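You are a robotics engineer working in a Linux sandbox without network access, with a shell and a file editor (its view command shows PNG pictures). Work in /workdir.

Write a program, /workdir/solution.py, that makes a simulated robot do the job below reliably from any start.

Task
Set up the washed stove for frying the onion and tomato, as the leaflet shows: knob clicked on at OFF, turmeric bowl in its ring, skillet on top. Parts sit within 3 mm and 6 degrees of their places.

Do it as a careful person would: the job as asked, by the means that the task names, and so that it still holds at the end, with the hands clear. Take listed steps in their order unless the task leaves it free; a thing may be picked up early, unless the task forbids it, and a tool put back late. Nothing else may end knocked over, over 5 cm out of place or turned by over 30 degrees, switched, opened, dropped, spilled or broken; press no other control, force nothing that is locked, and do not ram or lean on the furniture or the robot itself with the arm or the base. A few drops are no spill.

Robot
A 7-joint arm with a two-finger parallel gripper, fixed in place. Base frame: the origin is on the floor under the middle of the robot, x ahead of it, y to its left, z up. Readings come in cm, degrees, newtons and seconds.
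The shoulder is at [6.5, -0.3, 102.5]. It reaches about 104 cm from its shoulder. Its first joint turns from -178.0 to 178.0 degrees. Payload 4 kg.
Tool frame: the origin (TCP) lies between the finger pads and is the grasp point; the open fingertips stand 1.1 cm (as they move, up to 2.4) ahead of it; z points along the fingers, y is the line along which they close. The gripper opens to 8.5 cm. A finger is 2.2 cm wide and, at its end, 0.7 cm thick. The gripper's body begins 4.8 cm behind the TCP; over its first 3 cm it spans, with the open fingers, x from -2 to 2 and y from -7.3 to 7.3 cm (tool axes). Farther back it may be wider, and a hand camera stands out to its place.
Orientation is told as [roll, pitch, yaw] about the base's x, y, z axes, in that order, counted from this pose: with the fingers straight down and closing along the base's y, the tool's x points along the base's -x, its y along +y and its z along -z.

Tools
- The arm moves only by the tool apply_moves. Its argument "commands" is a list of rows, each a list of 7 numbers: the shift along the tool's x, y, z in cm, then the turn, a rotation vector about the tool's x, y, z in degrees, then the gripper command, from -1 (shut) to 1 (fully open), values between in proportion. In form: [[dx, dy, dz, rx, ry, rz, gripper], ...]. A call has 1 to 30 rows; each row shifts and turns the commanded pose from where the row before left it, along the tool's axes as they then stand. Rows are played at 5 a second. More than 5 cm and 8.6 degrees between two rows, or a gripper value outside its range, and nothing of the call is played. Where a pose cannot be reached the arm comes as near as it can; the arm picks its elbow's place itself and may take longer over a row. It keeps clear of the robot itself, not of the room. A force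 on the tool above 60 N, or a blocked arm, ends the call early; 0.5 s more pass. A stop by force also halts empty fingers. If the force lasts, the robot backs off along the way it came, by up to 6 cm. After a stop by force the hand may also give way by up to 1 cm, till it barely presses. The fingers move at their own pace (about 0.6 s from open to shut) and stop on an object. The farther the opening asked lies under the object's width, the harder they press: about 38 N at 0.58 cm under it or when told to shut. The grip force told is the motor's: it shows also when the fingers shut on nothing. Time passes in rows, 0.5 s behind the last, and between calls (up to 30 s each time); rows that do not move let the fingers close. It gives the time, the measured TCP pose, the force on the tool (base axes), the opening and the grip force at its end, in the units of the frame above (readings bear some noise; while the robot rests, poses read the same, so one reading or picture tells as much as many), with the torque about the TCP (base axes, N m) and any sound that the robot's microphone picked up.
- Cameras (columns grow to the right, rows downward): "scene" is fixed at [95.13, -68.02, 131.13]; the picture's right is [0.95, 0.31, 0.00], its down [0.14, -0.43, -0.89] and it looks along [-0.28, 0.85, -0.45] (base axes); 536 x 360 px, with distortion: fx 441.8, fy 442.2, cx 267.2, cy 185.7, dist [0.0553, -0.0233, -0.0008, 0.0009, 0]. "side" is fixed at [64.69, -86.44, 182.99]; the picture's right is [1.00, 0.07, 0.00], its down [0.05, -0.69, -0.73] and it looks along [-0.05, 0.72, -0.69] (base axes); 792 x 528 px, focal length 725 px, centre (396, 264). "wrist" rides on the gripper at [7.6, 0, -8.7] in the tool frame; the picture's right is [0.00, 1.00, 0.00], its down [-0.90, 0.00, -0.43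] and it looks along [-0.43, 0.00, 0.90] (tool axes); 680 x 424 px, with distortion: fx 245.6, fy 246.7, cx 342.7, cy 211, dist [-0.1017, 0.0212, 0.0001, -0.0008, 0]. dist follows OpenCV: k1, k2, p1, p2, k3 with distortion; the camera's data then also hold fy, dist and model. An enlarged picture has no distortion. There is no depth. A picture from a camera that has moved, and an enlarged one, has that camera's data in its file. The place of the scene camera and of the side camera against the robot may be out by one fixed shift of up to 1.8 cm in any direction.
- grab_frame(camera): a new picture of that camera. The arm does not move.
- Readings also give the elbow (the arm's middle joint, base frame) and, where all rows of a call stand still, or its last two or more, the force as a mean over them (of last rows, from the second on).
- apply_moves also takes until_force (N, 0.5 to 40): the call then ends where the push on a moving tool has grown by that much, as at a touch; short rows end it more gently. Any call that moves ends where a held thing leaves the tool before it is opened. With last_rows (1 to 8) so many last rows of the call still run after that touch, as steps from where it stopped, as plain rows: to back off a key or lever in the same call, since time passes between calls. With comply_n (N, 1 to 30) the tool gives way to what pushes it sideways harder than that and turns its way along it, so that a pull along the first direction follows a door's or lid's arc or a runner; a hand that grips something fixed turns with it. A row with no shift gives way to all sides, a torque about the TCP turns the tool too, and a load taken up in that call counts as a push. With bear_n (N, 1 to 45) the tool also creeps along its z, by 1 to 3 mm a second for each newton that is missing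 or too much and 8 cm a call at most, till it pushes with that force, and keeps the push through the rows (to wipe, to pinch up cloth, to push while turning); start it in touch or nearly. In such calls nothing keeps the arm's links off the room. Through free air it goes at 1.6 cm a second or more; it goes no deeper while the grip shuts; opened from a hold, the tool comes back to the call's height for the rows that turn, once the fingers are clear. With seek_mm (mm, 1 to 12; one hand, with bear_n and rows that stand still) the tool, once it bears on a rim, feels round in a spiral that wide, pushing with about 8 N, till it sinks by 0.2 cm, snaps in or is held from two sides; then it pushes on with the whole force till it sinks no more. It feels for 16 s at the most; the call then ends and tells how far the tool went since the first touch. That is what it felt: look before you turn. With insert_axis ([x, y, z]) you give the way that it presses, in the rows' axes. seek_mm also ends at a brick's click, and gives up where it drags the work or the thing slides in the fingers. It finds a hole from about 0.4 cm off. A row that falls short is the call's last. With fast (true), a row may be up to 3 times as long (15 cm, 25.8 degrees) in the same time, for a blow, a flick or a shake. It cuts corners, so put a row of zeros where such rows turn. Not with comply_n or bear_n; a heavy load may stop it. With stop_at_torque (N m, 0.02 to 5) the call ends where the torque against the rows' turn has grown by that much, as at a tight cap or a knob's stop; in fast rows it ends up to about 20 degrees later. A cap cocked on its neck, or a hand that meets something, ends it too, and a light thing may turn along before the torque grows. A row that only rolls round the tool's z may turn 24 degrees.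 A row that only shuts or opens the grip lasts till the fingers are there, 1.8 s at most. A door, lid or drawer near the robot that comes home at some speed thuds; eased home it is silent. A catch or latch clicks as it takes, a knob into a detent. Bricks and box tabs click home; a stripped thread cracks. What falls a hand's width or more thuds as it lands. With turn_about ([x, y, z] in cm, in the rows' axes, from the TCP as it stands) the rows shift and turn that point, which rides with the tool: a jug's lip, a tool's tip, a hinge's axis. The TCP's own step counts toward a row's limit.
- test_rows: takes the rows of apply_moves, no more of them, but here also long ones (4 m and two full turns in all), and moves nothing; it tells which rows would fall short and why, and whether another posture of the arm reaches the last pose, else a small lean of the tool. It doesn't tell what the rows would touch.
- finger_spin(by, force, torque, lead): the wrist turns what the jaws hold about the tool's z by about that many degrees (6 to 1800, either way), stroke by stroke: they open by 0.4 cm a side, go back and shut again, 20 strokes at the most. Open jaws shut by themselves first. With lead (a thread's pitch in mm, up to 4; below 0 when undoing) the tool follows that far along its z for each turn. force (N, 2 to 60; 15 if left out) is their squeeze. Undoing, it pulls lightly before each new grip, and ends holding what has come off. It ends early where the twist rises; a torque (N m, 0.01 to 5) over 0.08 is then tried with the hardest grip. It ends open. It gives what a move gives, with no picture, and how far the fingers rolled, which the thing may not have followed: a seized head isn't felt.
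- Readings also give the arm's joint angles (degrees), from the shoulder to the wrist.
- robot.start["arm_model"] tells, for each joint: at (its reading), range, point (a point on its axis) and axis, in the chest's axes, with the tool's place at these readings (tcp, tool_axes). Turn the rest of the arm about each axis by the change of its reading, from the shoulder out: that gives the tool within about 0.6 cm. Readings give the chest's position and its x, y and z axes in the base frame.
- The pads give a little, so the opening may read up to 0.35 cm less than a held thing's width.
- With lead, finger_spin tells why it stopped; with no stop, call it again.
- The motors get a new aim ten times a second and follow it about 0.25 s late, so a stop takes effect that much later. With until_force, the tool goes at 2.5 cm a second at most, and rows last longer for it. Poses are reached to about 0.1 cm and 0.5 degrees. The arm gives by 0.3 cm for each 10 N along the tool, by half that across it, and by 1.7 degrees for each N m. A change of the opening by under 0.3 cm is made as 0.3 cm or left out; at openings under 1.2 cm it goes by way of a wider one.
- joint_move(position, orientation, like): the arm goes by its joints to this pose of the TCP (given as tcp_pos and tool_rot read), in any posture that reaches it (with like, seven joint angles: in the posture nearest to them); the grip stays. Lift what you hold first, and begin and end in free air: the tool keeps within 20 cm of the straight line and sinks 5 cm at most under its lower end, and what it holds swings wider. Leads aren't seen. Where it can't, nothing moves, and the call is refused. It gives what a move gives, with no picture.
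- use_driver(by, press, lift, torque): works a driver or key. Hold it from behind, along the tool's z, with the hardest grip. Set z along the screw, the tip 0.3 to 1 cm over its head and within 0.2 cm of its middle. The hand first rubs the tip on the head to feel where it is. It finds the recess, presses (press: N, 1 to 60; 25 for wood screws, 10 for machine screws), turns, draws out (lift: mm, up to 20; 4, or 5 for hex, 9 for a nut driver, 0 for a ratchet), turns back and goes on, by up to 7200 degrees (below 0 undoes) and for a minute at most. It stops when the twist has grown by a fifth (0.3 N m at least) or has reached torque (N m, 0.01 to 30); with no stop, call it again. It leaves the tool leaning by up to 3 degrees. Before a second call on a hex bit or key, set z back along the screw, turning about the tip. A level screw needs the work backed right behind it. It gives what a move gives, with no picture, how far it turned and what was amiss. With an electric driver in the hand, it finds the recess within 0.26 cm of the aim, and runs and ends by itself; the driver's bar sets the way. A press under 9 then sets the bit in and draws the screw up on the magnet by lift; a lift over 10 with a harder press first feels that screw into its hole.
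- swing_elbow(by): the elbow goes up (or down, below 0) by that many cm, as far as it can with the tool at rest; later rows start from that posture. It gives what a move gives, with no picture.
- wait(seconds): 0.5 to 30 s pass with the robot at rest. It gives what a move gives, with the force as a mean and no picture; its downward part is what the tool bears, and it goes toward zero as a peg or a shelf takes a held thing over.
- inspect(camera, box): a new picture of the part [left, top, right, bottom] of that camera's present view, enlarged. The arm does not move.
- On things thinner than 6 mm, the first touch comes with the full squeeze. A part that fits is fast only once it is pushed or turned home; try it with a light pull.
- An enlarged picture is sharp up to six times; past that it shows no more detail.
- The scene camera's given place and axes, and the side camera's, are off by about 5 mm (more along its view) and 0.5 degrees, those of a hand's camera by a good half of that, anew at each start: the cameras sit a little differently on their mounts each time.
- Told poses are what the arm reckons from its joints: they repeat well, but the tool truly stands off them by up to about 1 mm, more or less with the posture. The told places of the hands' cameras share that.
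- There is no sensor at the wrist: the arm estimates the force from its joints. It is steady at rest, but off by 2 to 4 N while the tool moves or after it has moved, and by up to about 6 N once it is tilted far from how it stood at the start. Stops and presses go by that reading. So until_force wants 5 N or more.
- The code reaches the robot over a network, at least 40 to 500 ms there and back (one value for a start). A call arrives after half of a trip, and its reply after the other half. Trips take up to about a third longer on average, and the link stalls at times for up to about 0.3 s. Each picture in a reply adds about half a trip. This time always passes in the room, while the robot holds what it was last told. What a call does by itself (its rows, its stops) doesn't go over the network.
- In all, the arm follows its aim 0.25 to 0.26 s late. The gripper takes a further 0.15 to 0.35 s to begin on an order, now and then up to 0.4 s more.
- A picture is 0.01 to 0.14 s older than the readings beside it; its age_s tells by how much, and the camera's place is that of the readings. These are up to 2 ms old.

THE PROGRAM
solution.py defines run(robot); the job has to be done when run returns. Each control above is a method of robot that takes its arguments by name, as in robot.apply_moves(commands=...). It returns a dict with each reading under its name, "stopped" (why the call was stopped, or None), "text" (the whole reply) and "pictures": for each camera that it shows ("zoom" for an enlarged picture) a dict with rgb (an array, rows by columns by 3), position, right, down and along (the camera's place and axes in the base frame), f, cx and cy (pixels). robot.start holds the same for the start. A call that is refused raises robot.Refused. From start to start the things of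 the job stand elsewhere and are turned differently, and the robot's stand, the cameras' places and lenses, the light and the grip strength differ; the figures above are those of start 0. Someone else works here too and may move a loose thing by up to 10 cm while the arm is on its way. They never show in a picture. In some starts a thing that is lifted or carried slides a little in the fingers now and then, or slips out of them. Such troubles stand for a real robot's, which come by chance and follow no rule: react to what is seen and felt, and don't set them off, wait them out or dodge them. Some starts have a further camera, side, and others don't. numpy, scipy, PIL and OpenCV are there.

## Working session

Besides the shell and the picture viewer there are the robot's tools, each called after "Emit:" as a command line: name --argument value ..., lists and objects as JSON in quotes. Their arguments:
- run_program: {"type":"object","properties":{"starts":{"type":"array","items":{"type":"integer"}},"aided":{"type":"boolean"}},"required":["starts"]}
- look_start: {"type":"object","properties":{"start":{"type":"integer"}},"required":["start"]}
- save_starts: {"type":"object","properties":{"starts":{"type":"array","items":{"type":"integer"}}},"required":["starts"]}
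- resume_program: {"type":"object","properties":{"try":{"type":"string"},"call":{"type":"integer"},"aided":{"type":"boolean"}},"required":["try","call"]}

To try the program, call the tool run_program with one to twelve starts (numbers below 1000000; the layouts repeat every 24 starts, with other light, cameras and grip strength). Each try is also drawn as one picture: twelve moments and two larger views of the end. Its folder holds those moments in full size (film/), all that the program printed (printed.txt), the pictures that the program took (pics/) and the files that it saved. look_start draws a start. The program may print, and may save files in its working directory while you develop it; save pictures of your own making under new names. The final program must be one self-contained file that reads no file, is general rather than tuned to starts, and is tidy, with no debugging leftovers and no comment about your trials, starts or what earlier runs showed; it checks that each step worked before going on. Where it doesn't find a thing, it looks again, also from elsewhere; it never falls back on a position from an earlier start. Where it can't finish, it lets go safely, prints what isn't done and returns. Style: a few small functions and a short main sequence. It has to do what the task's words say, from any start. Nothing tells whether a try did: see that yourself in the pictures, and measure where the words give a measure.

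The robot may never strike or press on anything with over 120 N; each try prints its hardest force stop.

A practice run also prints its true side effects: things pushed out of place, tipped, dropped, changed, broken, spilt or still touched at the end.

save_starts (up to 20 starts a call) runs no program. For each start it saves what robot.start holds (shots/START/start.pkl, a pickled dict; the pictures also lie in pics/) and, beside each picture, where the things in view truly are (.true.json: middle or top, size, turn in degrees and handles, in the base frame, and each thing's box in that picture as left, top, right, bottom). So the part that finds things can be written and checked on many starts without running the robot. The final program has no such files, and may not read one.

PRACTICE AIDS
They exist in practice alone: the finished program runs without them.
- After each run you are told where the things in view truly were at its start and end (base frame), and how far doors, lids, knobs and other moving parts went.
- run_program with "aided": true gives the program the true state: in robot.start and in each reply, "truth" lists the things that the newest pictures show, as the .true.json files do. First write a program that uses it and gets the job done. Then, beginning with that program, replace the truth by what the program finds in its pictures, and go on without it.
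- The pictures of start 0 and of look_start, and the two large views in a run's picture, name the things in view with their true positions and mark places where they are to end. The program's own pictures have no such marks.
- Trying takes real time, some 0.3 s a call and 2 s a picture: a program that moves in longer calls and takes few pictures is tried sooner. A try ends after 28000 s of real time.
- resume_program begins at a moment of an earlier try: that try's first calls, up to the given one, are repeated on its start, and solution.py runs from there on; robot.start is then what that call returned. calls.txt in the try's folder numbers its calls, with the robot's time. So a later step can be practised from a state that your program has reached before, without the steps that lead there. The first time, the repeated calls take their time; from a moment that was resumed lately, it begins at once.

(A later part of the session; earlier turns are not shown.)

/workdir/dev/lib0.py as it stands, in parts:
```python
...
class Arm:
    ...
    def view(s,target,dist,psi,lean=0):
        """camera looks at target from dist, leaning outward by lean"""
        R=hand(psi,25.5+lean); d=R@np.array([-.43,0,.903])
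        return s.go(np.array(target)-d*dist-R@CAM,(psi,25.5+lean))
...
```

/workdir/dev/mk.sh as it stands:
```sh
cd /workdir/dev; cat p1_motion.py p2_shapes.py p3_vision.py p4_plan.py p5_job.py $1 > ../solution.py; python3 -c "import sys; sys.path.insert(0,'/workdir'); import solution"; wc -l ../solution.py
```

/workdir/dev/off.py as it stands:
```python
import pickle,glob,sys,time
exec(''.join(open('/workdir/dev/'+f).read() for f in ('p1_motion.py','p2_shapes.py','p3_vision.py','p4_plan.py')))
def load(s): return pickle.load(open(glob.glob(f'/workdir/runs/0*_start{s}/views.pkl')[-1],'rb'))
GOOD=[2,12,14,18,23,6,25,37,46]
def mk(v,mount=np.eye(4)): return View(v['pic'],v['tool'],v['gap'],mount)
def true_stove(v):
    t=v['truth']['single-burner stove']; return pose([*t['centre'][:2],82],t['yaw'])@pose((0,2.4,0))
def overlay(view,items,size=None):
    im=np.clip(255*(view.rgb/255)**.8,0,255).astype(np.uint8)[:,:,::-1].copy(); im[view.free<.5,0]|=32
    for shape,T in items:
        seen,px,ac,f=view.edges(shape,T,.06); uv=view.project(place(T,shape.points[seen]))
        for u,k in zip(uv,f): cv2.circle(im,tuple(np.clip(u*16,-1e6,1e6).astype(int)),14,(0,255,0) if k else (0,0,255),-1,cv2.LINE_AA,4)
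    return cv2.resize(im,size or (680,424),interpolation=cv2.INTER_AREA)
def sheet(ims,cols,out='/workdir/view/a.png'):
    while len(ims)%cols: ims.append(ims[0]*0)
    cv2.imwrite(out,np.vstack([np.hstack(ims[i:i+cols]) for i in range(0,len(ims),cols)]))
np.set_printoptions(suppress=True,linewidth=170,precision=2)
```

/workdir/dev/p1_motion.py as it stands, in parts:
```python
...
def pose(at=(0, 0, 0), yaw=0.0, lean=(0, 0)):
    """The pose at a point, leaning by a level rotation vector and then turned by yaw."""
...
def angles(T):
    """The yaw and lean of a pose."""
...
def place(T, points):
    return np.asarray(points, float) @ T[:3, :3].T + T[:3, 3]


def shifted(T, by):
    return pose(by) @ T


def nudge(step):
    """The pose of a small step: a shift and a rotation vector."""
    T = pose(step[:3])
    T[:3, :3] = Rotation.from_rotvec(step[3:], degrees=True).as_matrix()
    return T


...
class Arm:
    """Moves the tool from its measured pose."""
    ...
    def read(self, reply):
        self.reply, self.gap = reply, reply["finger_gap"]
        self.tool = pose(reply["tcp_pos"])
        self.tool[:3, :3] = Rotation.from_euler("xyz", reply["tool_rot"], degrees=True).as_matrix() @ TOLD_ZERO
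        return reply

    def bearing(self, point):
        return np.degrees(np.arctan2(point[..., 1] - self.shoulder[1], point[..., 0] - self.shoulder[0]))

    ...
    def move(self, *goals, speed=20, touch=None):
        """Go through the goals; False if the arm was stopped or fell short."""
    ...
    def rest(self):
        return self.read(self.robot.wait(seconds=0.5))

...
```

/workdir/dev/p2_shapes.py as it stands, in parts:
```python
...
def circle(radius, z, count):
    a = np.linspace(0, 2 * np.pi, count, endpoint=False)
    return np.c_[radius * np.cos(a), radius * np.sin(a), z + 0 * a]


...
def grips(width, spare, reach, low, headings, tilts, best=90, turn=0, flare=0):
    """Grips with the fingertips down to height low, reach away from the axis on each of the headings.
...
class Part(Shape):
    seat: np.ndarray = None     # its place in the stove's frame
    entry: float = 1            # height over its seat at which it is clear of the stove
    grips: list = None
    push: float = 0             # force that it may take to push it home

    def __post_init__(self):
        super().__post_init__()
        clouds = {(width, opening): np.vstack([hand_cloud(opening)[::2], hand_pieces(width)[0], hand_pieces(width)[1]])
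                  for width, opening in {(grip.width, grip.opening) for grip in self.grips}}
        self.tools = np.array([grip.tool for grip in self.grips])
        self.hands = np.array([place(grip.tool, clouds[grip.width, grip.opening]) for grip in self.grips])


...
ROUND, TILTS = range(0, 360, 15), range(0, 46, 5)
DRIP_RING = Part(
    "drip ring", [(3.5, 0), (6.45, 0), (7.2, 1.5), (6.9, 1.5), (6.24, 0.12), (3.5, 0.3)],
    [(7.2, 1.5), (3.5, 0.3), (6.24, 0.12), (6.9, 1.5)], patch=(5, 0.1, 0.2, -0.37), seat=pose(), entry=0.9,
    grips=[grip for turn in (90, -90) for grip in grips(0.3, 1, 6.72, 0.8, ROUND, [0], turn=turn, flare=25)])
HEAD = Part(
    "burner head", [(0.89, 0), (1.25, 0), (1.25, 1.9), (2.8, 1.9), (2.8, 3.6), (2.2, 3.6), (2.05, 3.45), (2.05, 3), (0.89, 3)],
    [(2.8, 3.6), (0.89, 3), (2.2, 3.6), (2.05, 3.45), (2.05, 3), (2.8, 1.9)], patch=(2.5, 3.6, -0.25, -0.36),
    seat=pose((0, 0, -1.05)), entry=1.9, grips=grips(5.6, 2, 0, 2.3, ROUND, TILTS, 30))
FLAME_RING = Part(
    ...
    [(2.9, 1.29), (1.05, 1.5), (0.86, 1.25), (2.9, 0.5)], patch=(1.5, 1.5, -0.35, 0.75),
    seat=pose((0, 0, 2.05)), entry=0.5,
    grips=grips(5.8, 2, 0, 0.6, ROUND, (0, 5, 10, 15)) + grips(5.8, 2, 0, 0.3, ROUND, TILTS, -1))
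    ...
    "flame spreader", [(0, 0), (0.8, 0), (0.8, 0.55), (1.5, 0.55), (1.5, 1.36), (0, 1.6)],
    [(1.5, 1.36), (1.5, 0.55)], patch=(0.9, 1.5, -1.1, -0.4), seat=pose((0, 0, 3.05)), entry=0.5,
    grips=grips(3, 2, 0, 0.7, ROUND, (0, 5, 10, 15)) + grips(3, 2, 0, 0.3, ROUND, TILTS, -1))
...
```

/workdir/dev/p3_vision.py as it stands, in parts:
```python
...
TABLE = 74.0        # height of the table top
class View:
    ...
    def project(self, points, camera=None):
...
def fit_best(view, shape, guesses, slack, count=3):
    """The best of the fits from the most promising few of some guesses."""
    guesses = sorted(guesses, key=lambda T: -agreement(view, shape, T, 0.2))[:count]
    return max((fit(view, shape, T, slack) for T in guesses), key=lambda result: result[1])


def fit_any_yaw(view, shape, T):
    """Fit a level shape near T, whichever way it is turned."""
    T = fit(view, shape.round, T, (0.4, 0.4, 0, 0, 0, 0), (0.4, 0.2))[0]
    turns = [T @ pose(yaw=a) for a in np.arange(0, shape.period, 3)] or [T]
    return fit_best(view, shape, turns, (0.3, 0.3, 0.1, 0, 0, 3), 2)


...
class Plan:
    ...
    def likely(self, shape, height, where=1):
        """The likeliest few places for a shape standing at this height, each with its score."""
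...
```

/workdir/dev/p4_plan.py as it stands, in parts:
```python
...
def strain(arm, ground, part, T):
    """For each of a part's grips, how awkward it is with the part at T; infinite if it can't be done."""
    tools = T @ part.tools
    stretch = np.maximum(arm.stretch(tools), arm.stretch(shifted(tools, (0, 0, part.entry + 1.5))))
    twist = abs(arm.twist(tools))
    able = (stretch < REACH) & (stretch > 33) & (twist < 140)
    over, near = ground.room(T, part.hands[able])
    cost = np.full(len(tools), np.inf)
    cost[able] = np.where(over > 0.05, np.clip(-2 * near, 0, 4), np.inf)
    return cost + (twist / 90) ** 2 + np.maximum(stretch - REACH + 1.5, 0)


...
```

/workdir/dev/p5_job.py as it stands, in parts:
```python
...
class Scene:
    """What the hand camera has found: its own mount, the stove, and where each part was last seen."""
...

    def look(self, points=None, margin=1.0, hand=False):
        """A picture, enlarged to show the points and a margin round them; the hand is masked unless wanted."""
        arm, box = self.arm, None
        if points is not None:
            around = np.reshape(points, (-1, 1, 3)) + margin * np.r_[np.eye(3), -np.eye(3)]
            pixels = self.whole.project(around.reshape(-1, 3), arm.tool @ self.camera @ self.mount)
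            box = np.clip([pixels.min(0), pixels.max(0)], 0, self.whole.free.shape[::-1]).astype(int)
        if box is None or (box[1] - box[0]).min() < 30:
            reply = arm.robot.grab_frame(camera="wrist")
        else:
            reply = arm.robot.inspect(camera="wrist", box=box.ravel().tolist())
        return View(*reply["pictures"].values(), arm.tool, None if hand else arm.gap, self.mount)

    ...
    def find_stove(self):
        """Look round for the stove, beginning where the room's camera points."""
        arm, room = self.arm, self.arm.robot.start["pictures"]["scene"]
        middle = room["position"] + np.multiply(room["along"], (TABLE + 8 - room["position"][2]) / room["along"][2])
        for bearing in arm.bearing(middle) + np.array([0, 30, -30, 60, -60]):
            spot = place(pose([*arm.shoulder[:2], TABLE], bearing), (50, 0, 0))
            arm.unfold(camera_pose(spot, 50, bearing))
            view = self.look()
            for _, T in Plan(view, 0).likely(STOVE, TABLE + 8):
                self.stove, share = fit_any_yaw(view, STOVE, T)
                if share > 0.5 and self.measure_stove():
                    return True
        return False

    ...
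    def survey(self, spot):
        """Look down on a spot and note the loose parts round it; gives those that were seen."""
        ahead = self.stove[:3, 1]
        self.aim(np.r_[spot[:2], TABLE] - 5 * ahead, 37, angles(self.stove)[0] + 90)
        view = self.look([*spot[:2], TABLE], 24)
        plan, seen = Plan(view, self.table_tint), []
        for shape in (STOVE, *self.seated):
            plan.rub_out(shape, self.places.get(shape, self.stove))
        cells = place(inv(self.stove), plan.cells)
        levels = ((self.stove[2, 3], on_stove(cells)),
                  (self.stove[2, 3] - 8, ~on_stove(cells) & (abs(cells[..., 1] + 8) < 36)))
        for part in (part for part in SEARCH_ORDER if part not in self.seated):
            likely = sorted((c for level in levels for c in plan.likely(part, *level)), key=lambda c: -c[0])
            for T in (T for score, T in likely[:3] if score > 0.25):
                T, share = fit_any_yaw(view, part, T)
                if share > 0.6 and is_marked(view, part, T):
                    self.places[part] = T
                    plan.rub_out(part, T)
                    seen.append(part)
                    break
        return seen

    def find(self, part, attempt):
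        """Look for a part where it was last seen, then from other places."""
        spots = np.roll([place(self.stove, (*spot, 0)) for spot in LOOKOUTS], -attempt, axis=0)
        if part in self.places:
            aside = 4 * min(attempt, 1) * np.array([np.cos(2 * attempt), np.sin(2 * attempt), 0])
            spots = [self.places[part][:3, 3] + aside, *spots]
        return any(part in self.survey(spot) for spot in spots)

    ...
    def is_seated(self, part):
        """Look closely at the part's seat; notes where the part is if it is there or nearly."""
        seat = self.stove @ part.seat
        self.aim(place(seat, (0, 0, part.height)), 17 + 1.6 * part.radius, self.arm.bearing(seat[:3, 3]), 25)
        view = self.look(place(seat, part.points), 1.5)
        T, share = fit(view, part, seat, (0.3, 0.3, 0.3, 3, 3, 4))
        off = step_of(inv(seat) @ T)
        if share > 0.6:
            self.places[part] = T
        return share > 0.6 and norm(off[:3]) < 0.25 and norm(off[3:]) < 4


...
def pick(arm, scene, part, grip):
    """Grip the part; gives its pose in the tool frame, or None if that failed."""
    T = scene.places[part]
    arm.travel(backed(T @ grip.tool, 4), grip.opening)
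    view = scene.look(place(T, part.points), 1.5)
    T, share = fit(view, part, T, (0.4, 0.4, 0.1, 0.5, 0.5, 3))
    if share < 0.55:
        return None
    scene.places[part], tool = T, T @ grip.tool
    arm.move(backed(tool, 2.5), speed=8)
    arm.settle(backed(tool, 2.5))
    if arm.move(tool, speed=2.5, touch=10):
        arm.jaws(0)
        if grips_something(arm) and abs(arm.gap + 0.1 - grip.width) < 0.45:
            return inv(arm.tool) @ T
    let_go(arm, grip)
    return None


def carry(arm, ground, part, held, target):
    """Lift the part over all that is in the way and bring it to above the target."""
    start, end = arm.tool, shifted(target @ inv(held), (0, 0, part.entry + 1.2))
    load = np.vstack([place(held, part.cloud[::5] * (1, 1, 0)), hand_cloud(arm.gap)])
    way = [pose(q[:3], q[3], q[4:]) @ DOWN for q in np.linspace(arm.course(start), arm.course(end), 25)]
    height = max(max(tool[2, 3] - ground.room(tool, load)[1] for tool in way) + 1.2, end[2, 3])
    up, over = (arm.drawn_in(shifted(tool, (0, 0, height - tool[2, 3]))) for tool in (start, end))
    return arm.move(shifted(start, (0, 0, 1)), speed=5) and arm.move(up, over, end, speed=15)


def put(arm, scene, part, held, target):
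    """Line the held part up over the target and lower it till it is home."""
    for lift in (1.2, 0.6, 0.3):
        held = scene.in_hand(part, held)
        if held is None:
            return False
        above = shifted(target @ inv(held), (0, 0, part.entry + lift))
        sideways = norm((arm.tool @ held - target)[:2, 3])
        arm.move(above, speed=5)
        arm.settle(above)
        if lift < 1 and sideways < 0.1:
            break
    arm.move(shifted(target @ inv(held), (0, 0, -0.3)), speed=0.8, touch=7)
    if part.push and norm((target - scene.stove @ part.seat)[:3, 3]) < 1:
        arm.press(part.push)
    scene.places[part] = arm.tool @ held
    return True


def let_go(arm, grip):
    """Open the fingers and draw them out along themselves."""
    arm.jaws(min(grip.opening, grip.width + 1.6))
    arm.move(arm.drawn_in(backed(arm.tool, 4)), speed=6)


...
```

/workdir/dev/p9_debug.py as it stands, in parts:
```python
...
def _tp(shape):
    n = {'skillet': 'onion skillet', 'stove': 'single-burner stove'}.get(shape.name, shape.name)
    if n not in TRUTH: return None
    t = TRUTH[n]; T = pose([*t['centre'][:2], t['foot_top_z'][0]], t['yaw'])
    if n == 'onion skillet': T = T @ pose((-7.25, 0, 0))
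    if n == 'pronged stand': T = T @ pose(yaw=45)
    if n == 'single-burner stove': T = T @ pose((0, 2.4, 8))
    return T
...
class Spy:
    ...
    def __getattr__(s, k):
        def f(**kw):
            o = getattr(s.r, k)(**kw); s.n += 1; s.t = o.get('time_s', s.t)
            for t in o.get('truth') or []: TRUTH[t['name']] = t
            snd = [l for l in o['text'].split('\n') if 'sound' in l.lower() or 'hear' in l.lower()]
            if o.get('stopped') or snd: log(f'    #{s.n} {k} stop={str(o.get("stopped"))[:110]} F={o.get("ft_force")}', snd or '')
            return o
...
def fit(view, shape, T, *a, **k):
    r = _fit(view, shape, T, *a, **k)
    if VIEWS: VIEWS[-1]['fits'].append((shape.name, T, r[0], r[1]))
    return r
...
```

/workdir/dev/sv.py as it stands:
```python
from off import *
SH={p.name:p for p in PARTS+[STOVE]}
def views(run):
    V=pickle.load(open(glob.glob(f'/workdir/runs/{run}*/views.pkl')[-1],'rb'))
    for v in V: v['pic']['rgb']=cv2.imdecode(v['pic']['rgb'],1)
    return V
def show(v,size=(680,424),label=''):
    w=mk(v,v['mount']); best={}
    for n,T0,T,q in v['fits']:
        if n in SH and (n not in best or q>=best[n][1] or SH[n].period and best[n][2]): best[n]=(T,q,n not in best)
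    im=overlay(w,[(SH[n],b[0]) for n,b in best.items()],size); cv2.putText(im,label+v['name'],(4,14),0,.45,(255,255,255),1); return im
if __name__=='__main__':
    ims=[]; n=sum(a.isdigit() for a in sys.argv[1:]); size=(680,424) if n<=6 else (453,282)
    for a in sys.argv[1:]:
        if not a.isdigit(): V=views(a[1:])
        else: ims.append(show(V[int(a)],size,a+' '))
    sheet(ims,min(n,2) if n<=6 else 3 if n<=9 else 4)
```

View /workdir/view/a.png

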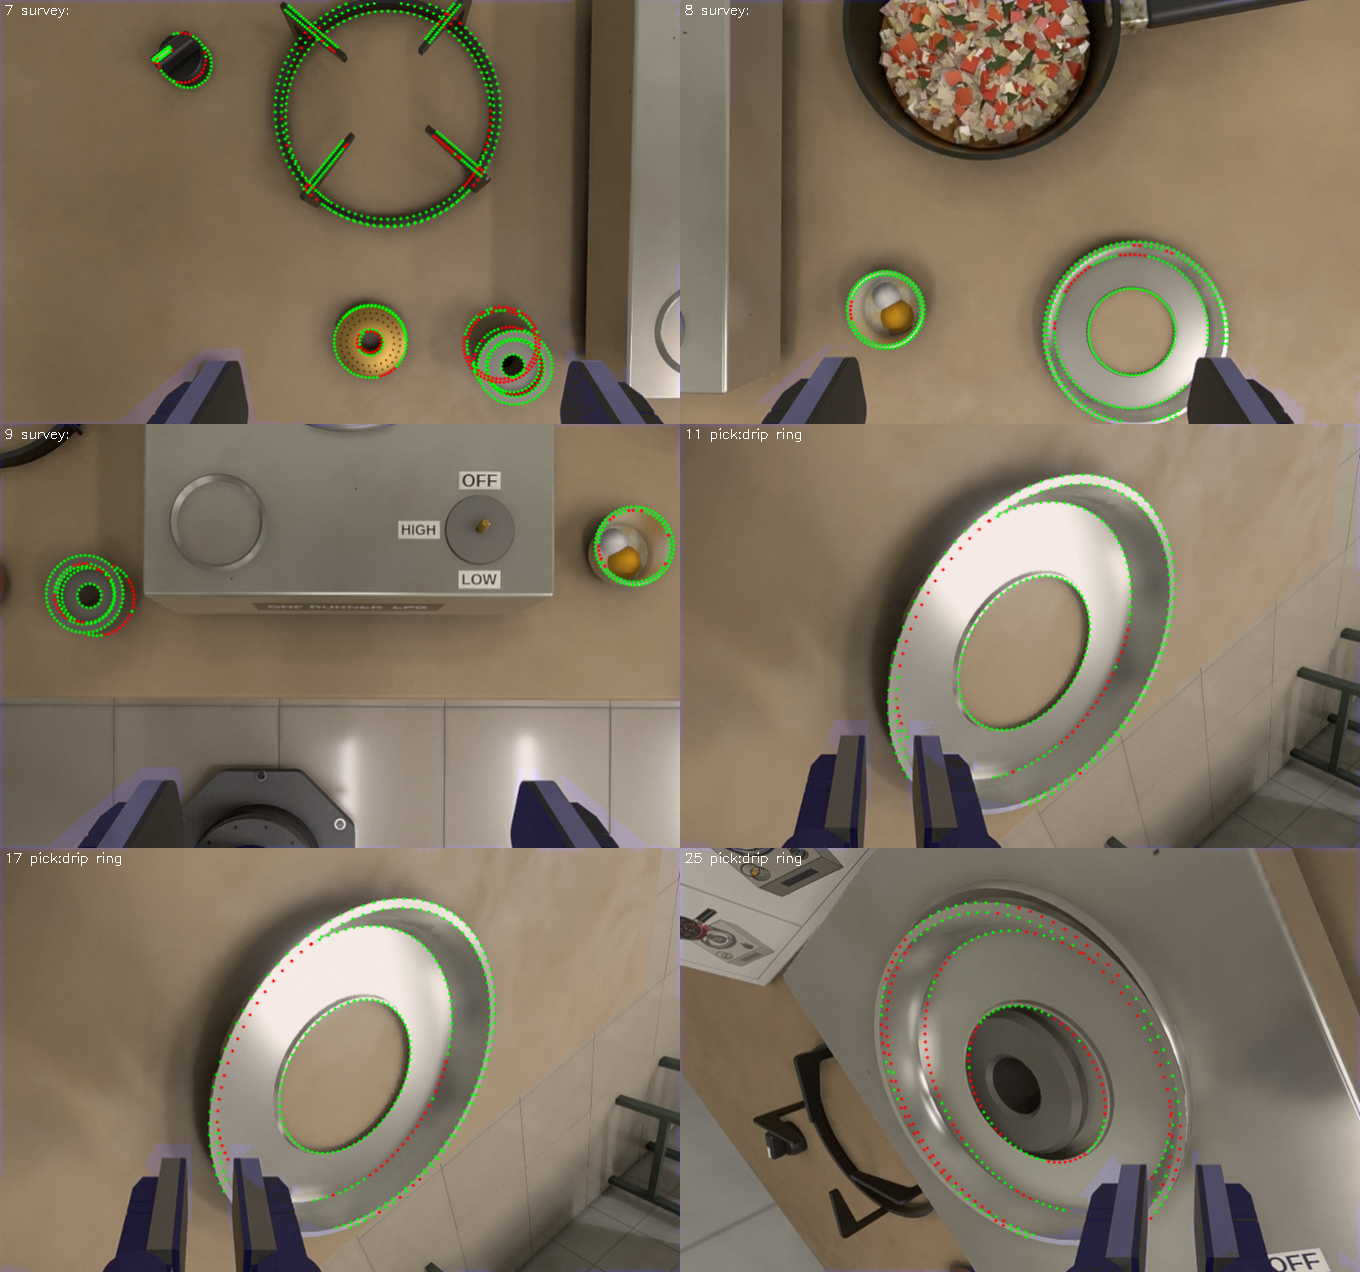

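```bash
cd /workdir/dev; python3 - <<'E'
s=open('p5_job.py').read()
s=s.replace('''        arm, box = self.arm, None
        if points is not None:
            around = np.reshape(points, (-1, 1, 3)) + margin * np.r_[np.eye(3), -np.eye(3)]
            pixels = self.whole.project(around.reshape(-1, 3), arm.tool @ self.camera @ self.mount)
            box = np.clip([pixels.min(0), pixels.max(0)], 0, self.whole.free.shape[::-1]).astype(int)
        if box is None or (box[1] - box[0]).min() < 30:
            reply = arm.robot.grab_frame(camera="wrist")
        else:
            reply = arm.robot.inspect(camera="wrist", box=box.ravel().tolist())
''','''        arm, size = self.arm, np.array(self.whole.free.shape[::-1])
        around = np.reshape(points, (-1, 1, 3)) + margin * np.r_[np.eye(3), -np.eye(3)]
        pixels = np.clip(self.whole.project(around.reshape(-1, 3), arm.tool @ self.camera @ self.mount), 0, size)
        half = size / 2 * max(*np.ptp(pixels, axis=0) / size, 1 / 6)
        middle = np.clip((pixels.min(0) + pixels.max(0)) / 2, half, size - half)
        if half[0] > 0.45 * size[0]:
            reply = arm.robot.grab_frame(camera="wrist")
        else:
            reply = arm.robot.inspect(camera="wrist", box=np.r_[middle - half, middle + half].astype(int).tolist())
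''').replace("def look(self, points=None, margin=1.0, hand=False)","def look(self, points, margin=1.0, hand=False)").replace("view = self.look()\n","view = self.look(spot, 45)\n")
open('p5_job.py','w').write(s)
s=open('p2_shapes.py').read()
s=s.replace("(1.25, 1.9), (2.8, 1.9), (2.8, 3.6)","(1.25, 1.5), (2.8, 2.4), (2.8, 3.6)").replace("(2.05, 3), (2.8, 1.9)]","(2.05, 3), (2.8, 2.4)]")
open('p2_shapes.py','w').write(s)
E
cat > x1.py <<'E'
def _run(robot):
    arm=Arm(robot); sc=Scene(arm); sc.find_stove(); p=DRIP_RING
    for flare,low,reach in [(25,.8,6.72),(25,.5,6.58),(12,.45,6.7),(0,.35,6.7),(35,.65,6.6),(18,.6,6.7)]:
        sc.places[p]=_tp(p); sc.find(p,0); T=sc.places[p]
        g=grips(.3,1,reach,low,[arm.bearing(T[:3,3])-angles(T)[0]],[0],turn=90,flare=flare)[0]
        h=pick(arm,sc,p,g); o=f'{flare} {low}: '
        if h is None: print(o,'fail'); continue
        t0=arm.tool
        for dz in(0,.5,1.5,1.5):
            arm.move(shifted(t0,(0,0,dz)),speed=3); arm.rest(); CTX[0]=o+str(dz); v=sc.look(place(arm.tool@h,p.points)); T,q=fit_best(v,p,[arm.tool@nudge((0,0,0,a,0,0))@h for a in range(-20,21,4)],(.4,.4,.4,5,5,5))
            o+=f"| gap {arm.gap:.2f} {arm.reply['gripper_force']:.0f}N Fz {arm.reply['ft_force'][2]} tilt {TRUTH[p.name]['tilt']} z {TRUTH[p.name]['foot_top_z'][0]} "
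        arm.move(t0,speed=2,touch=8); let_go(arm,g); print(o)
E
cat p9_debug.py x1.py > x.py; sh mk.sh x.py
```

```text
932 ../solution.py
```

Emit:
run_program --starts '[0,4]' --aided true

```text
start 0: the program ran to its end; ended at 233 s after 147 calls; force stops 0; side effects: none; picture: runs/012_start0/film.png
truly, at the start (base frame, cm): single-burner stove middle [58.4, 30.1, 78.6], turned -45.0 degrees; drip ring middle [78.0, -7.7, 74.7], turned 110.0 degrees; burner head middle [34.3, 33.0, 75.8], turned 22.0 degrees; flame ring middle [27.6, 41.9, 74.7], turned -4.0 degrees; flame spreader middle [16.0, 48.5, 74.8], turned 78.0 degrees; pronged stand middle [41.4, 53.6, 76.7], turned -40.0 degrees; turmeric bowl middle [65.7, 7.2, 75.3], turned 99.0 degrees; onion skillet middle [91.3, 12.5, 76.8], turned -38.0 degrees; gas knob middle [33.0, 68.0, 75.3], turned 82.0 degrees
truly, at the end (base frame, cm): single-burner stove middle [58.4, 30.1, 78.6], turned -45.0 degrees; drip ring middle [78.0, -6.8, 74.7], turned 119.0 degrees; burner head middle [34.3, 33.0, 75.8], turned 22.0 degrees; flame ring middle [27.6, 41.9, 74.7], turned -4.0 degrees; flame spreader middle [16.0, 48.5, 74.8], turned 78.0 degrees; pronged stand middle [41.4, 53.6, 76.7], turned -40.0 degrees; turmeric bowl middle [65.7, 7.2, 75.3], turned 99.0 degrees; onion skillet middle [91.3, 12.5, 76.8], turned -38.0 degrees; gas knob middle [33.0, 68.0, 75.3], turned 82.0 degrees
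25 0.8: | gap 0.40 34N Fz 0.5 tilt 0 z 74.0 | gap 0.40 34N Fz -1.0 tilt 2 z 73.9 | gap 0.40 33N Fz -2.2 tilt 5 z 74.1 | gap 0.40 34N Fz -2.2 tilt 5 z 74.1 
25 0.5: | gap 0.36 34N Fz 2.0 tilt 0 z 74.0 | gap 0.36 33N Fz -1.2 tilt 2 z 73.9 | gap 0.33 34N Fz -3.1 tilt 5 z 73.9 | gap 0.33 33N Fz -2.0 tilt 5 z 74.1 
12 0.45: | gap 0.53 35N Fz 1.1 tilt 0 z 74.0 | gap 0.49 35N Fz 1.2 tilt 2 z 73.8 | gap 0.40 33N Fz 1.6 tilt 7 z 73.5 | gap 0.40 34N Fz 2.0 tilt 7 z 73.6 
0 0.35:  fail
35 0.65: | gap 0.23 32N Fz 0.0 tilt 3 z 73.8 | gap 0.23 32N Fz -1.8 tilt 3 z 74.2 | gap 0.23 32N Fz -2.5 tilt 3 z 75.3 | gap 0.23 32N Fz -2.5 tilt 4 z 75.3 
18 0.6: | gap 0.36 34N Fz 2.4 tilt 0 z 74.0 | gap 0.36 33N Fz 0.3 tilt 3 z 73.8 | gap 0.26 33N Fz 0.5 tilt 7 z 73.6 | gap 0.26 32N Fz 1.1 tilt 7 z 73.6

start 4: the program ran to its end; ended at 269 s after 150 calls; force stops 0; side effects: none; picture: runs/012_start4/film.png
truly, at the start (base frame, cm): single-burner stove middle [64.8, 28.7, 78.6], turned -46.0 degrees; drip ring middle [79.6, -11.4, 74.7], turned 98.0 degrees; burner head middle [39.1, 30.7, 75.8], turned -93.0 degrees; flame ring middle [28.2, 37.6, 74.7], turned 3.0 degrees; flame spreader middle [38.1, 41.3, 74.8], turned 105.0 degrees; pronged stand middle [47.0, 51.0, 76.7], turned -40.0 degrees; turmeric bowl middle [64.5, 1.4, 75.3], turned 111.0 degrees; onion skillet middle [95.0, 9.6, 76.8], turned -43.0 degrees; gas knob middle [32.9, 64.1, 75.3], turned -117.0 degrees; tamarind drum middle [-32.1, 33.5, 127.0], turned 55.0 degrees
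truly, at the end (base frame, cm): single-burner stove middle [64.8, 28.7, 78.6], turned -46.0 degrees; drip ring middle [78.5, -12.0, 74.7], turned 92.0 degrees; burner head middle [39.1, 30.7, 75.8], turned -93.0 degrees; flame ring middle [28.2, 37.6, 74.7], turned 3.0 degrees; flame spreader middle [38.1, 41.3, 74.8], turned 105.0 degrees; pronged stand middle [47.0, 51.0, 76.7], turned -40.0 degrees; turmeric bowl middle [64.5, 1.4, 75.3], turned 111.0 degrees; onion skillet middle [95.0, 9.6, 76.8], turned -43.0 degrees; gas knob middle [32.9, 64.1, 75.3], turned -117.0 degrees
25 0.8: | gap 0.35 35N Fz -1.1 tilt 0 z 74.0 | gap 0.35 35N Fz -2.0 tilt 2 z 73.9 | gap 0.35 35N Fz -2.9 tilt 5 z 74.1 | gap 0.35 36N Fz -2.9 tilt 5 z 74.1 
25 0.5: | gap 0.35 35N Fz -0.3 tilt 0 z 74.0 | gap 0.33 35N Fz -0.9 tilt 2 z 73.9 | gap 0.33 35N Fz -1.5 tilt 5 z 74.1 | gap 0.33 35N Fz -1.4 tilt 5 z 74.3 
12 0.45: | gap 0.48 37N Fz 1.4 tilt 0 z 74.0 | gap 0.44 36N Fz 1.4 tilt 2 z 73.9 | gap 0.35 36N Fz 0.3 tilt 6 z 73.7 | gap 0.35 35N Fz 1.6 tilt 7 z 73.7 
0 0.35:  fail
35 0.65: | gap 0.24 33N Fz -1.4 tilt 4 z 73.8 | gap 0.24 34N Fz -2.3 tilt 4 z 74.3 | gap 0.24 34N Fz -2.8 tilt 4 z 75.4 | gap 0.24 34N Fz -2.7 tilt 4 z 75.4 
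18 0.6: | gap 0.35 35N Fz 0.0 tilt 0 z 74.0 | gap 0.33 35N Fz 0.6 tilt 2 z 73.9 | gap 0.29 34N Fz 0.4 tilt 7 z 73.8 | gap 0.29 34N Fz 1.2 tilt 7 z 73.7
```

```bash
cd /workdir/dev; python3 - <<'E'
s=open('p2_shapes.py').read()
s=s.replace("grips(0.3, 1, 6.72, 0.8, ROUND, [0], turn=turn, flare=25)])","grips(0.25, 1, 6.38, 0.7, ROUND, [0], turn=turn, flare=32)], drop=0.25)")
s=s.replace("    push: float = 0 ","    drop: float = -0.3          # height over its seat to which it is lowered, unless it touches first\n    push: float = 0 ")
open('p2_shapes.py','w').write(s)
s=open('p4_plan.py').read()
s=s.replace("over > 0.05","over > -0.1")
open('p4_plan.py','w').write(s)
s=open('p3_vision.py').read()
s=s.replace('''def fit_any_yaw''','''def fit_resting(view, shape, T):
    """Fit a shape that was last seen at T, and may lie cocked on something."""
    level = fit(view, shape, T, (0.4, 0.4, 0.15, 1, 1, 3))
    if level[1] > 0.75:
        return level
    ray = (view.camera[:3, 3] - T[:3, 3]) / (view.camera[2, 3] - T[2, 3])
    guesses = [shifted(T, up * way) @ pose(lean=(a, b)) for up in (0, 0.7, 1.4) for way in (ray, np.eye(3)[2])
               for a in range(-16, 17, 8) for b in range(-16, 17, 8)]
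    cocked = fit_best(view, shape, guesses, (0.6, 0.6, 0.6, 6, 6, 4), 5)
    return cocked if cocked[1] > level[1] + 0.08 else level


def fit_any_yaw''')
open('p3_vision.py','w').write(s)
s=open('p5_job.py').read()
s=s.replace("T, share = fit(view, part, T, (0.4, 0.4, 0.1, 0.5, 0.5, 3))","T, share = fit_resting(view, part, T)")
s=s.replace('''                T, share = fit_any_yaw(view, part, T)
''','''                T, share = fit_resting(view, part, fit_any_yaw(view, part, T)[0])
''')
s=s.replace("T, share = fit(view, part, seat, (0.3, 0.3, 0.3, 3, 3, 4))","T, share = fit_resting(view, part, seat)")
s=s.replace("(0, 0, -0.3)), speed=0.8","(0, 0, part.drop)), speed=0.8")
s=s.replace("        if held is None:\n            return False\n        above","        if held is None:\n            return False\n        above")
s=s.replace('''        carry(arm, ground, part, held, target)
        put(arm, scene, part, held, target)
''','''        carry(arm, ground, part, held, target)
        scene.places[part] = arm.tool @ held
        put(arm, scene, part, held, target)
''')
open('p5_job.py','w').write(s)
E
sh mk.sh p9_debug.py
```

```text
934 ../solution.py
```

Emit:
run_program --starts '[0]' --aided true

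```text
start 0: the program ran to its end; ended at 206 s after 100 calls; force stops 0; side effects: none; picture: runs/013_start0/film.png
truly, at the start (base frame, cm): single-burner stove middle [58.4, 30.1, 78.6], turned -45.0 degrees; drip ring middle [78.0, -7.7, 74.7], turned 110.0 degrees; burner head middle [34.3, 33.0, 75.8], turned 22.0 degrees; flame ring middle [27.6, 41.9, 74.7], turned -4.0 degrees; flame spreader middle [16.0, 48.5, 74.8], turned 78.0 degrees; pronged stand middle [41.4, 53.6, 76.7], turned -40.0 degrees; turmeric bowl middle [65.7, 7.2, 75.3], turned 99.0 degrees; onion skillet middle [91.3, 12.5, 76.8], turned -38.0 degrees; gas knob middle [33.0, 68.0, 75.3], turned 82.0 degrees
truly, at the end (base frame, cm): single-burner stove middle [58.4, 30.1, 78.6], turned -45.0 degrees; drip ring middle [60.1, 32.0, 82.7], turned 161.0 degrees; burner head middle [60.0, 31.9, 82.4], turned 52.0 degrees; flame ring middle [27.6, 41.9, 74.7], turned -4.0 degrees; flame spreader middle [16.0, 48.5, 74.8], turned 78.0 degrees; pronged stand middle [41.4, 53.6, 76.7], turned -40.0 degrees; turmeric bowl middle [65.7, 7.2, 75.3], turned 99.0 degrees; onion skillet middle [91.3, 12.5, 76.8], turned -38.0 degrees; gas knob middle [33.0, 68.0, 75.3], turned 82.0 degrees
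Not in place: burner head, flame ring, flame spreader, pronged stand, gas knob, turmeric bowl, skillet
```

```bash
cd /workdir; cat runs/013_start0/log.txt | cut -c1-220
```

```text
stove True err [-0.03  0.11  0.02] yaw -0.1 truetilt 0 mount [ 0.02 -0.21  0.41  0.02 -0.16 -0.31]
  #16 survey v7 ['stan', 'ring', 'bowl!40.9', 'knob', 'spre']
  #18 survey v8 ['ring', 'bowl']
  #20 survey v9 ['head', 'bowl']
  #22 survey v10 ['ring', 'bowl']
DRIP RING t=50 final=True twist -5>6 tilt 32
  #27 pick True v11 q=0.90/1 gap 0.36 err [ 0.27 -0.32  0.13] yaw 0.0 truetilt 2 vs plan [ 0.12  0.   -0.05 -0.17  0.03  0.34]
    #29 apply_moves stop=stopped in row 5: the held thing left the tool; the commanded pose is now the measured one F=[-1.0, -0.4, -1.3] 
  #30 carry False gap 0.00
  #30 hand False
  #30 put False False F [-1.6, -0.2, -1.1]
  #35 seated False v12 q=0.38/6 [-0.15 -0.84  1.87 12.54 -2.09  0.59] | true [ 40.23 -15.48  -8.  ] err [-18.23  39.02   9.89] yaw 0.0 truetilt 0
  #37 survey v13 ['ring', 'bowl']
DRIP RING t=80 final=True twist -5>6 tilt 32
  #42 pick True v14 q=0.91/1 gap 0.23 err [ 0.08 -0.17  0.11] yaw 0.0 truetilt 2 vs plan [-0.03 -0.01 -0.03  0.23 -0.26  0.28]
  #44 carry True gap 0.23
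  #45 hand ('v15 q=0.83/4', array([-0.04,  0.16,  0.19,  1.09, -1.76, -0.  ]), 'err [ 0.   -0.02  0.21] yaw 0.0 truetilt 2')
  #49 hand ('v16 q=0.87/1', array([-0.02,  0.01,  0.01, -0.13, -0.01, -0.  ]), 'err [-0.05 -0.    0.16] yaw 0.0 truetilt 1')
  #52 put True [-0.01  0.01  0.2   0.02 -0.09  0.16] F [-0.5, 0.9, 0.5]
  #57 seated True v17 q=0.90/1 [-0.    0.02  0.07 -0.18  0.12 -0.  ] | true [-0.14  0.15  0.  ] err [-0.02 -0.07  0.09] yaw 0.0 truetilt 0
  #59 survey v18 ['ring', 'head', 'spre']
BURNER HEAD t=121 final=True twist -50>-1 tilt 0
  #64 pick True v19 q=0.97/1 gap 5.61 err [-0.02 -0.05  0.11] yaw 0.0 truetilt 1 vs plan [-0.05  0.09  0.04 -0.08  0.05  0.  ]
  #66 carry True gap 5.61
  #67 hand ('v20 q=0.94/1', array([ 0.07,  0.12,  0.01, -0.65, -0.02, -0.  ]), 'err [0.09 0.04 0.19] yaw 0.0 truetilt 1')
  #69 hand ('v21 q=0.92/1', array([-0.02, -0.01, -0.  ,  0.01,  0.01, -0.  ]), 'err [0.02 0.03 0.09] yaw 0.0 truetilt 0')
  #73 put True [-0.02 -0.04 -0.27  0.1  -0.04 -0.05] F [-1.2, -0.3, 2.7]
  #78 seated False v22 q=0.93/1 [-0.   -0.13 -0.26 -0.43  0.1   0.  ] | true [-0.14  0.   -0.35] err [-0.02 -0.08  0.11] yaw 0.0 truetilt 0
  #81 survey v23 []
  #83 survey v24 ['bowl']
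  #85 survey v25 ['bowl']
  #87 survey v26 ['stan', 'knob']
  #89 survey v27 []
  #92 survey v28 ['ring', 'spre']
  #95 survey v29 ['bowl']
  #97 survey v30 []
  #99 survey v31 ['stan', 'ring', 'knob', 'spre']
calls 100 time 206.1
```

```bash
cd /workdir/dev; python3 sv.py r013 7 8 15 16 20 22
```

```text
(no output)
```

View /workdir/view/a.png

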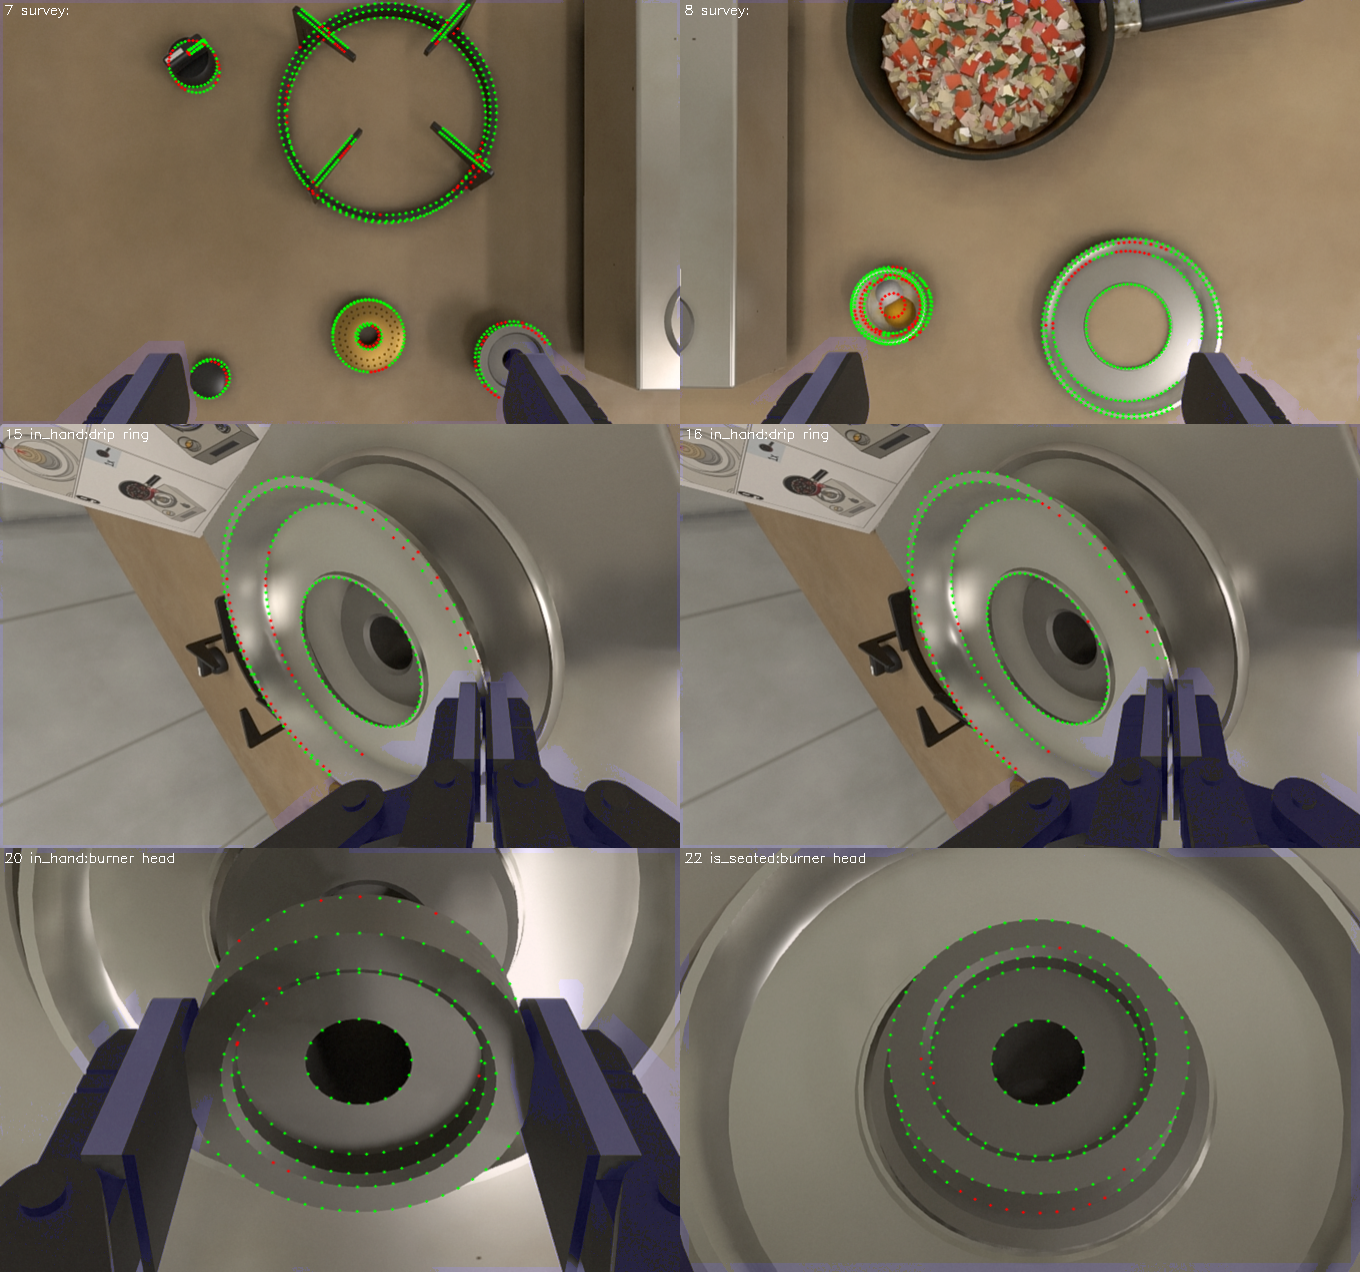

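```bash
cd /workdir/dev; python3 - <<'E'
s=open('p2_shapes.py').read()
s=s.replace("seat=pose((0, 0, -1.05)), entry=1.9, grips=grips(5.6, 2, 0, 2.3, ROUND, TILTS, 30))","seat=pose((0, 0, -1.4)), entry=2.25, grips=grips(5.6, 2, 0, 2.5, ROUND, TILTS, 25))")
s=s.replace("(0, 0, 2.05)","(0, 0, 1.7)").replace("(0, 0, 3.05)","(0, 0, 2.65)")
open('p2_shapes.py','w').write(s)
s=open('p5_job.py').read()
s=s.replace("margin * np.r_[np.eye(3), -np.eye(3)]","margin * np.r_[circle(1, 0, 12), circle(0.6, 0.8, 6)]")
s=s.replace('''            for T in (T for score, T in likely[:3] if score > 0.25):
                T, share = fit_resting(view, part, fit_any_yaw(view, part, T)[0])
''','''            for T in [T for score, T in likely[:3] if score > 0.25] + self.left_on_stove(part):
                T, share = fit_any_yaw(view, part, T)
                if T[2, 3] > TABLE + 4:
                    T, share = fit_resting(view, part, T)
''')
s=s.replace('''    def find(self''','''    def left_on_stove(self, part):
        """The part's last known place, if that is on top of the stove."""
        return [T for T in [self.places.get(part, pose())] if T[2, 3] > TABLE + 4]

    def find(self''')
open('p5_job.py','w').write(s)
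s=open('p9_debug.py').read()
s=s.replace("snd = [l for l in o['text'].split('\\n') if 'sound' in l.lower() or 'hear' in l.lower()]","snd = {k: v for k, v in o.items() if k not in ('text', 'truth', 'pictures', 'stopped', 'time_s', 'tcp_pos', 'tool_rot', 'ft_force', 'ft_torque', 'finger_gap', 'gripper_force', 'joint angles', 'elbow', 'chest position', 'chest axes') and 'mean' not in k}; snd = snd or [w for w in ('click', 'thud') if w in o['text']] and o['text']")
open('p9_debug.py','w').write(s)
E
sh mk.sh p9_debug.py
```

```text
940 ../solution.py
```

Emit:
run_program --starts '[0,4]' --aided true

```text
start 0: the program ran to its end; ended at 440 s after 278 calls; force stops 0; side effects: none; picture: runs/014_start0/film.png
truly, at the start (base frame, cm): single-burner stove middle [58.4, 30.1, 78.6], turned -45.0 degrees; drip ring middle [78.0, -7.7, 74.7], turned 110.0 degrees; burner head middle [34.3, 33.0, 75.8], turned 22.0 degrees; flame ring middle [27.6, 41.9, 74.7], turned -4.0 degrees; flame spreader middle [16.0, 48.5, 74.8], turned 78.0 degrees; pronged stand middle [41.4, 53.6, 76.7], turned -40.0 degrees; turmeric bowl middle [65.7, 7.2, 75.3], turned 99.0 degrees; onion skillet middle [91.3, 12.5, 76.8], turned -38.0 degrees; gas knob middle [33.0, 68.0, 75.3], turned 82.0 degrees
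truly, at the end (base frame, cm): single-burner stove middle [58.4, 30.1, 78.6], turned -45.0 degrees; drip ring middle [60.0, 31.8, 82.7], turned 156.0 degrees; burner head middle [60.1, 31.9, 82.4], turned 52.0 degrees; flame ring middle [60.1, 32.0, 84.4], turned -33.0 degrees; flame spreader middle [60.1, 32.0, 85.4], turned 34.0 degrees; pronged stand middle [41.4, 53.6, 76.7], turned -40.0 degrees; turmeric bowl middle [65.7, 7.2, 75.3], turned 99.0 degrees; onion skillet middle [91.3, 12.5, 76.8], turned -38.0 degrees; gas knob middle [33.0, 68.0, 75.3], turned 82.0 degrees; leaflet middle [72.1, 57.0, 87.3], turned -48.0 degrees
Not in place: pronged stand, gas knob, turmeric bowl, skillet

start 4: the program ran to its end; ended at 688 s after 384 calls; force stops 0; side effects: none; picture: runs/014_start4/film.png
truly, at the start (base frame, cm): single-burner stove middle [64.8, 28.7, 78.6], turned -46.0 degrees; drip ring middle [79.6, -11.4, 74.7], turned 98.0 degrees; burner head middle [39.1, 30.7, 75.8], turned -93.0 degrees; flame ring middle [28.2, 37.6, 74.7], turned 3.0 degrees; flame spreader middle [38.1, 41.3, 74.8], turned 105.0 degrees; pronged stand middle [47.0, 51.0, 76.7], turned -40.0 degrees; turmeric bowl middle [64.5, 1.4, 75.3], turned 111.0 degrees; onion skillet middle [95.0, 9.6, 76.8], turned -43.0 degrees; gas knob middle [32.9, 64.1, 75.3], turned -117.0 degrees; tamarind drum middle [-32.1, 33.5, 127.0], turned 55.0 degrees
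truly, at the end (base frame, cm): single-burner stove middle [64.8, 28.7, 78.6], turned -46.0 degrees; drip ring middle [66.7, 30.3, 82.7], turned 125.0 degrees; burner head middle [66.6, 30.3, 82.4], turned -79.0 degrees; flame ring middle [66.5, 30.3, 84.4], turned -28.0 degrees; flame spreader middle [66.5, 30.3, 85.4], turned 73.0 degrees; pronged stand middle [66.5, 30.4, 84.7], turned -136.0 degrees; turmeric bowl middle [64.5, 1.4, 75.3], turned 111.0 degrees; onion skillet middle [95.0, 9.6, 76.8], turned -43.0 degrees; gas knob middle [32.9, 64.1, 75.3], turned -117.0 degrees
Not in place: pronged stand, gas knob, turmeric bowl, skillet
```

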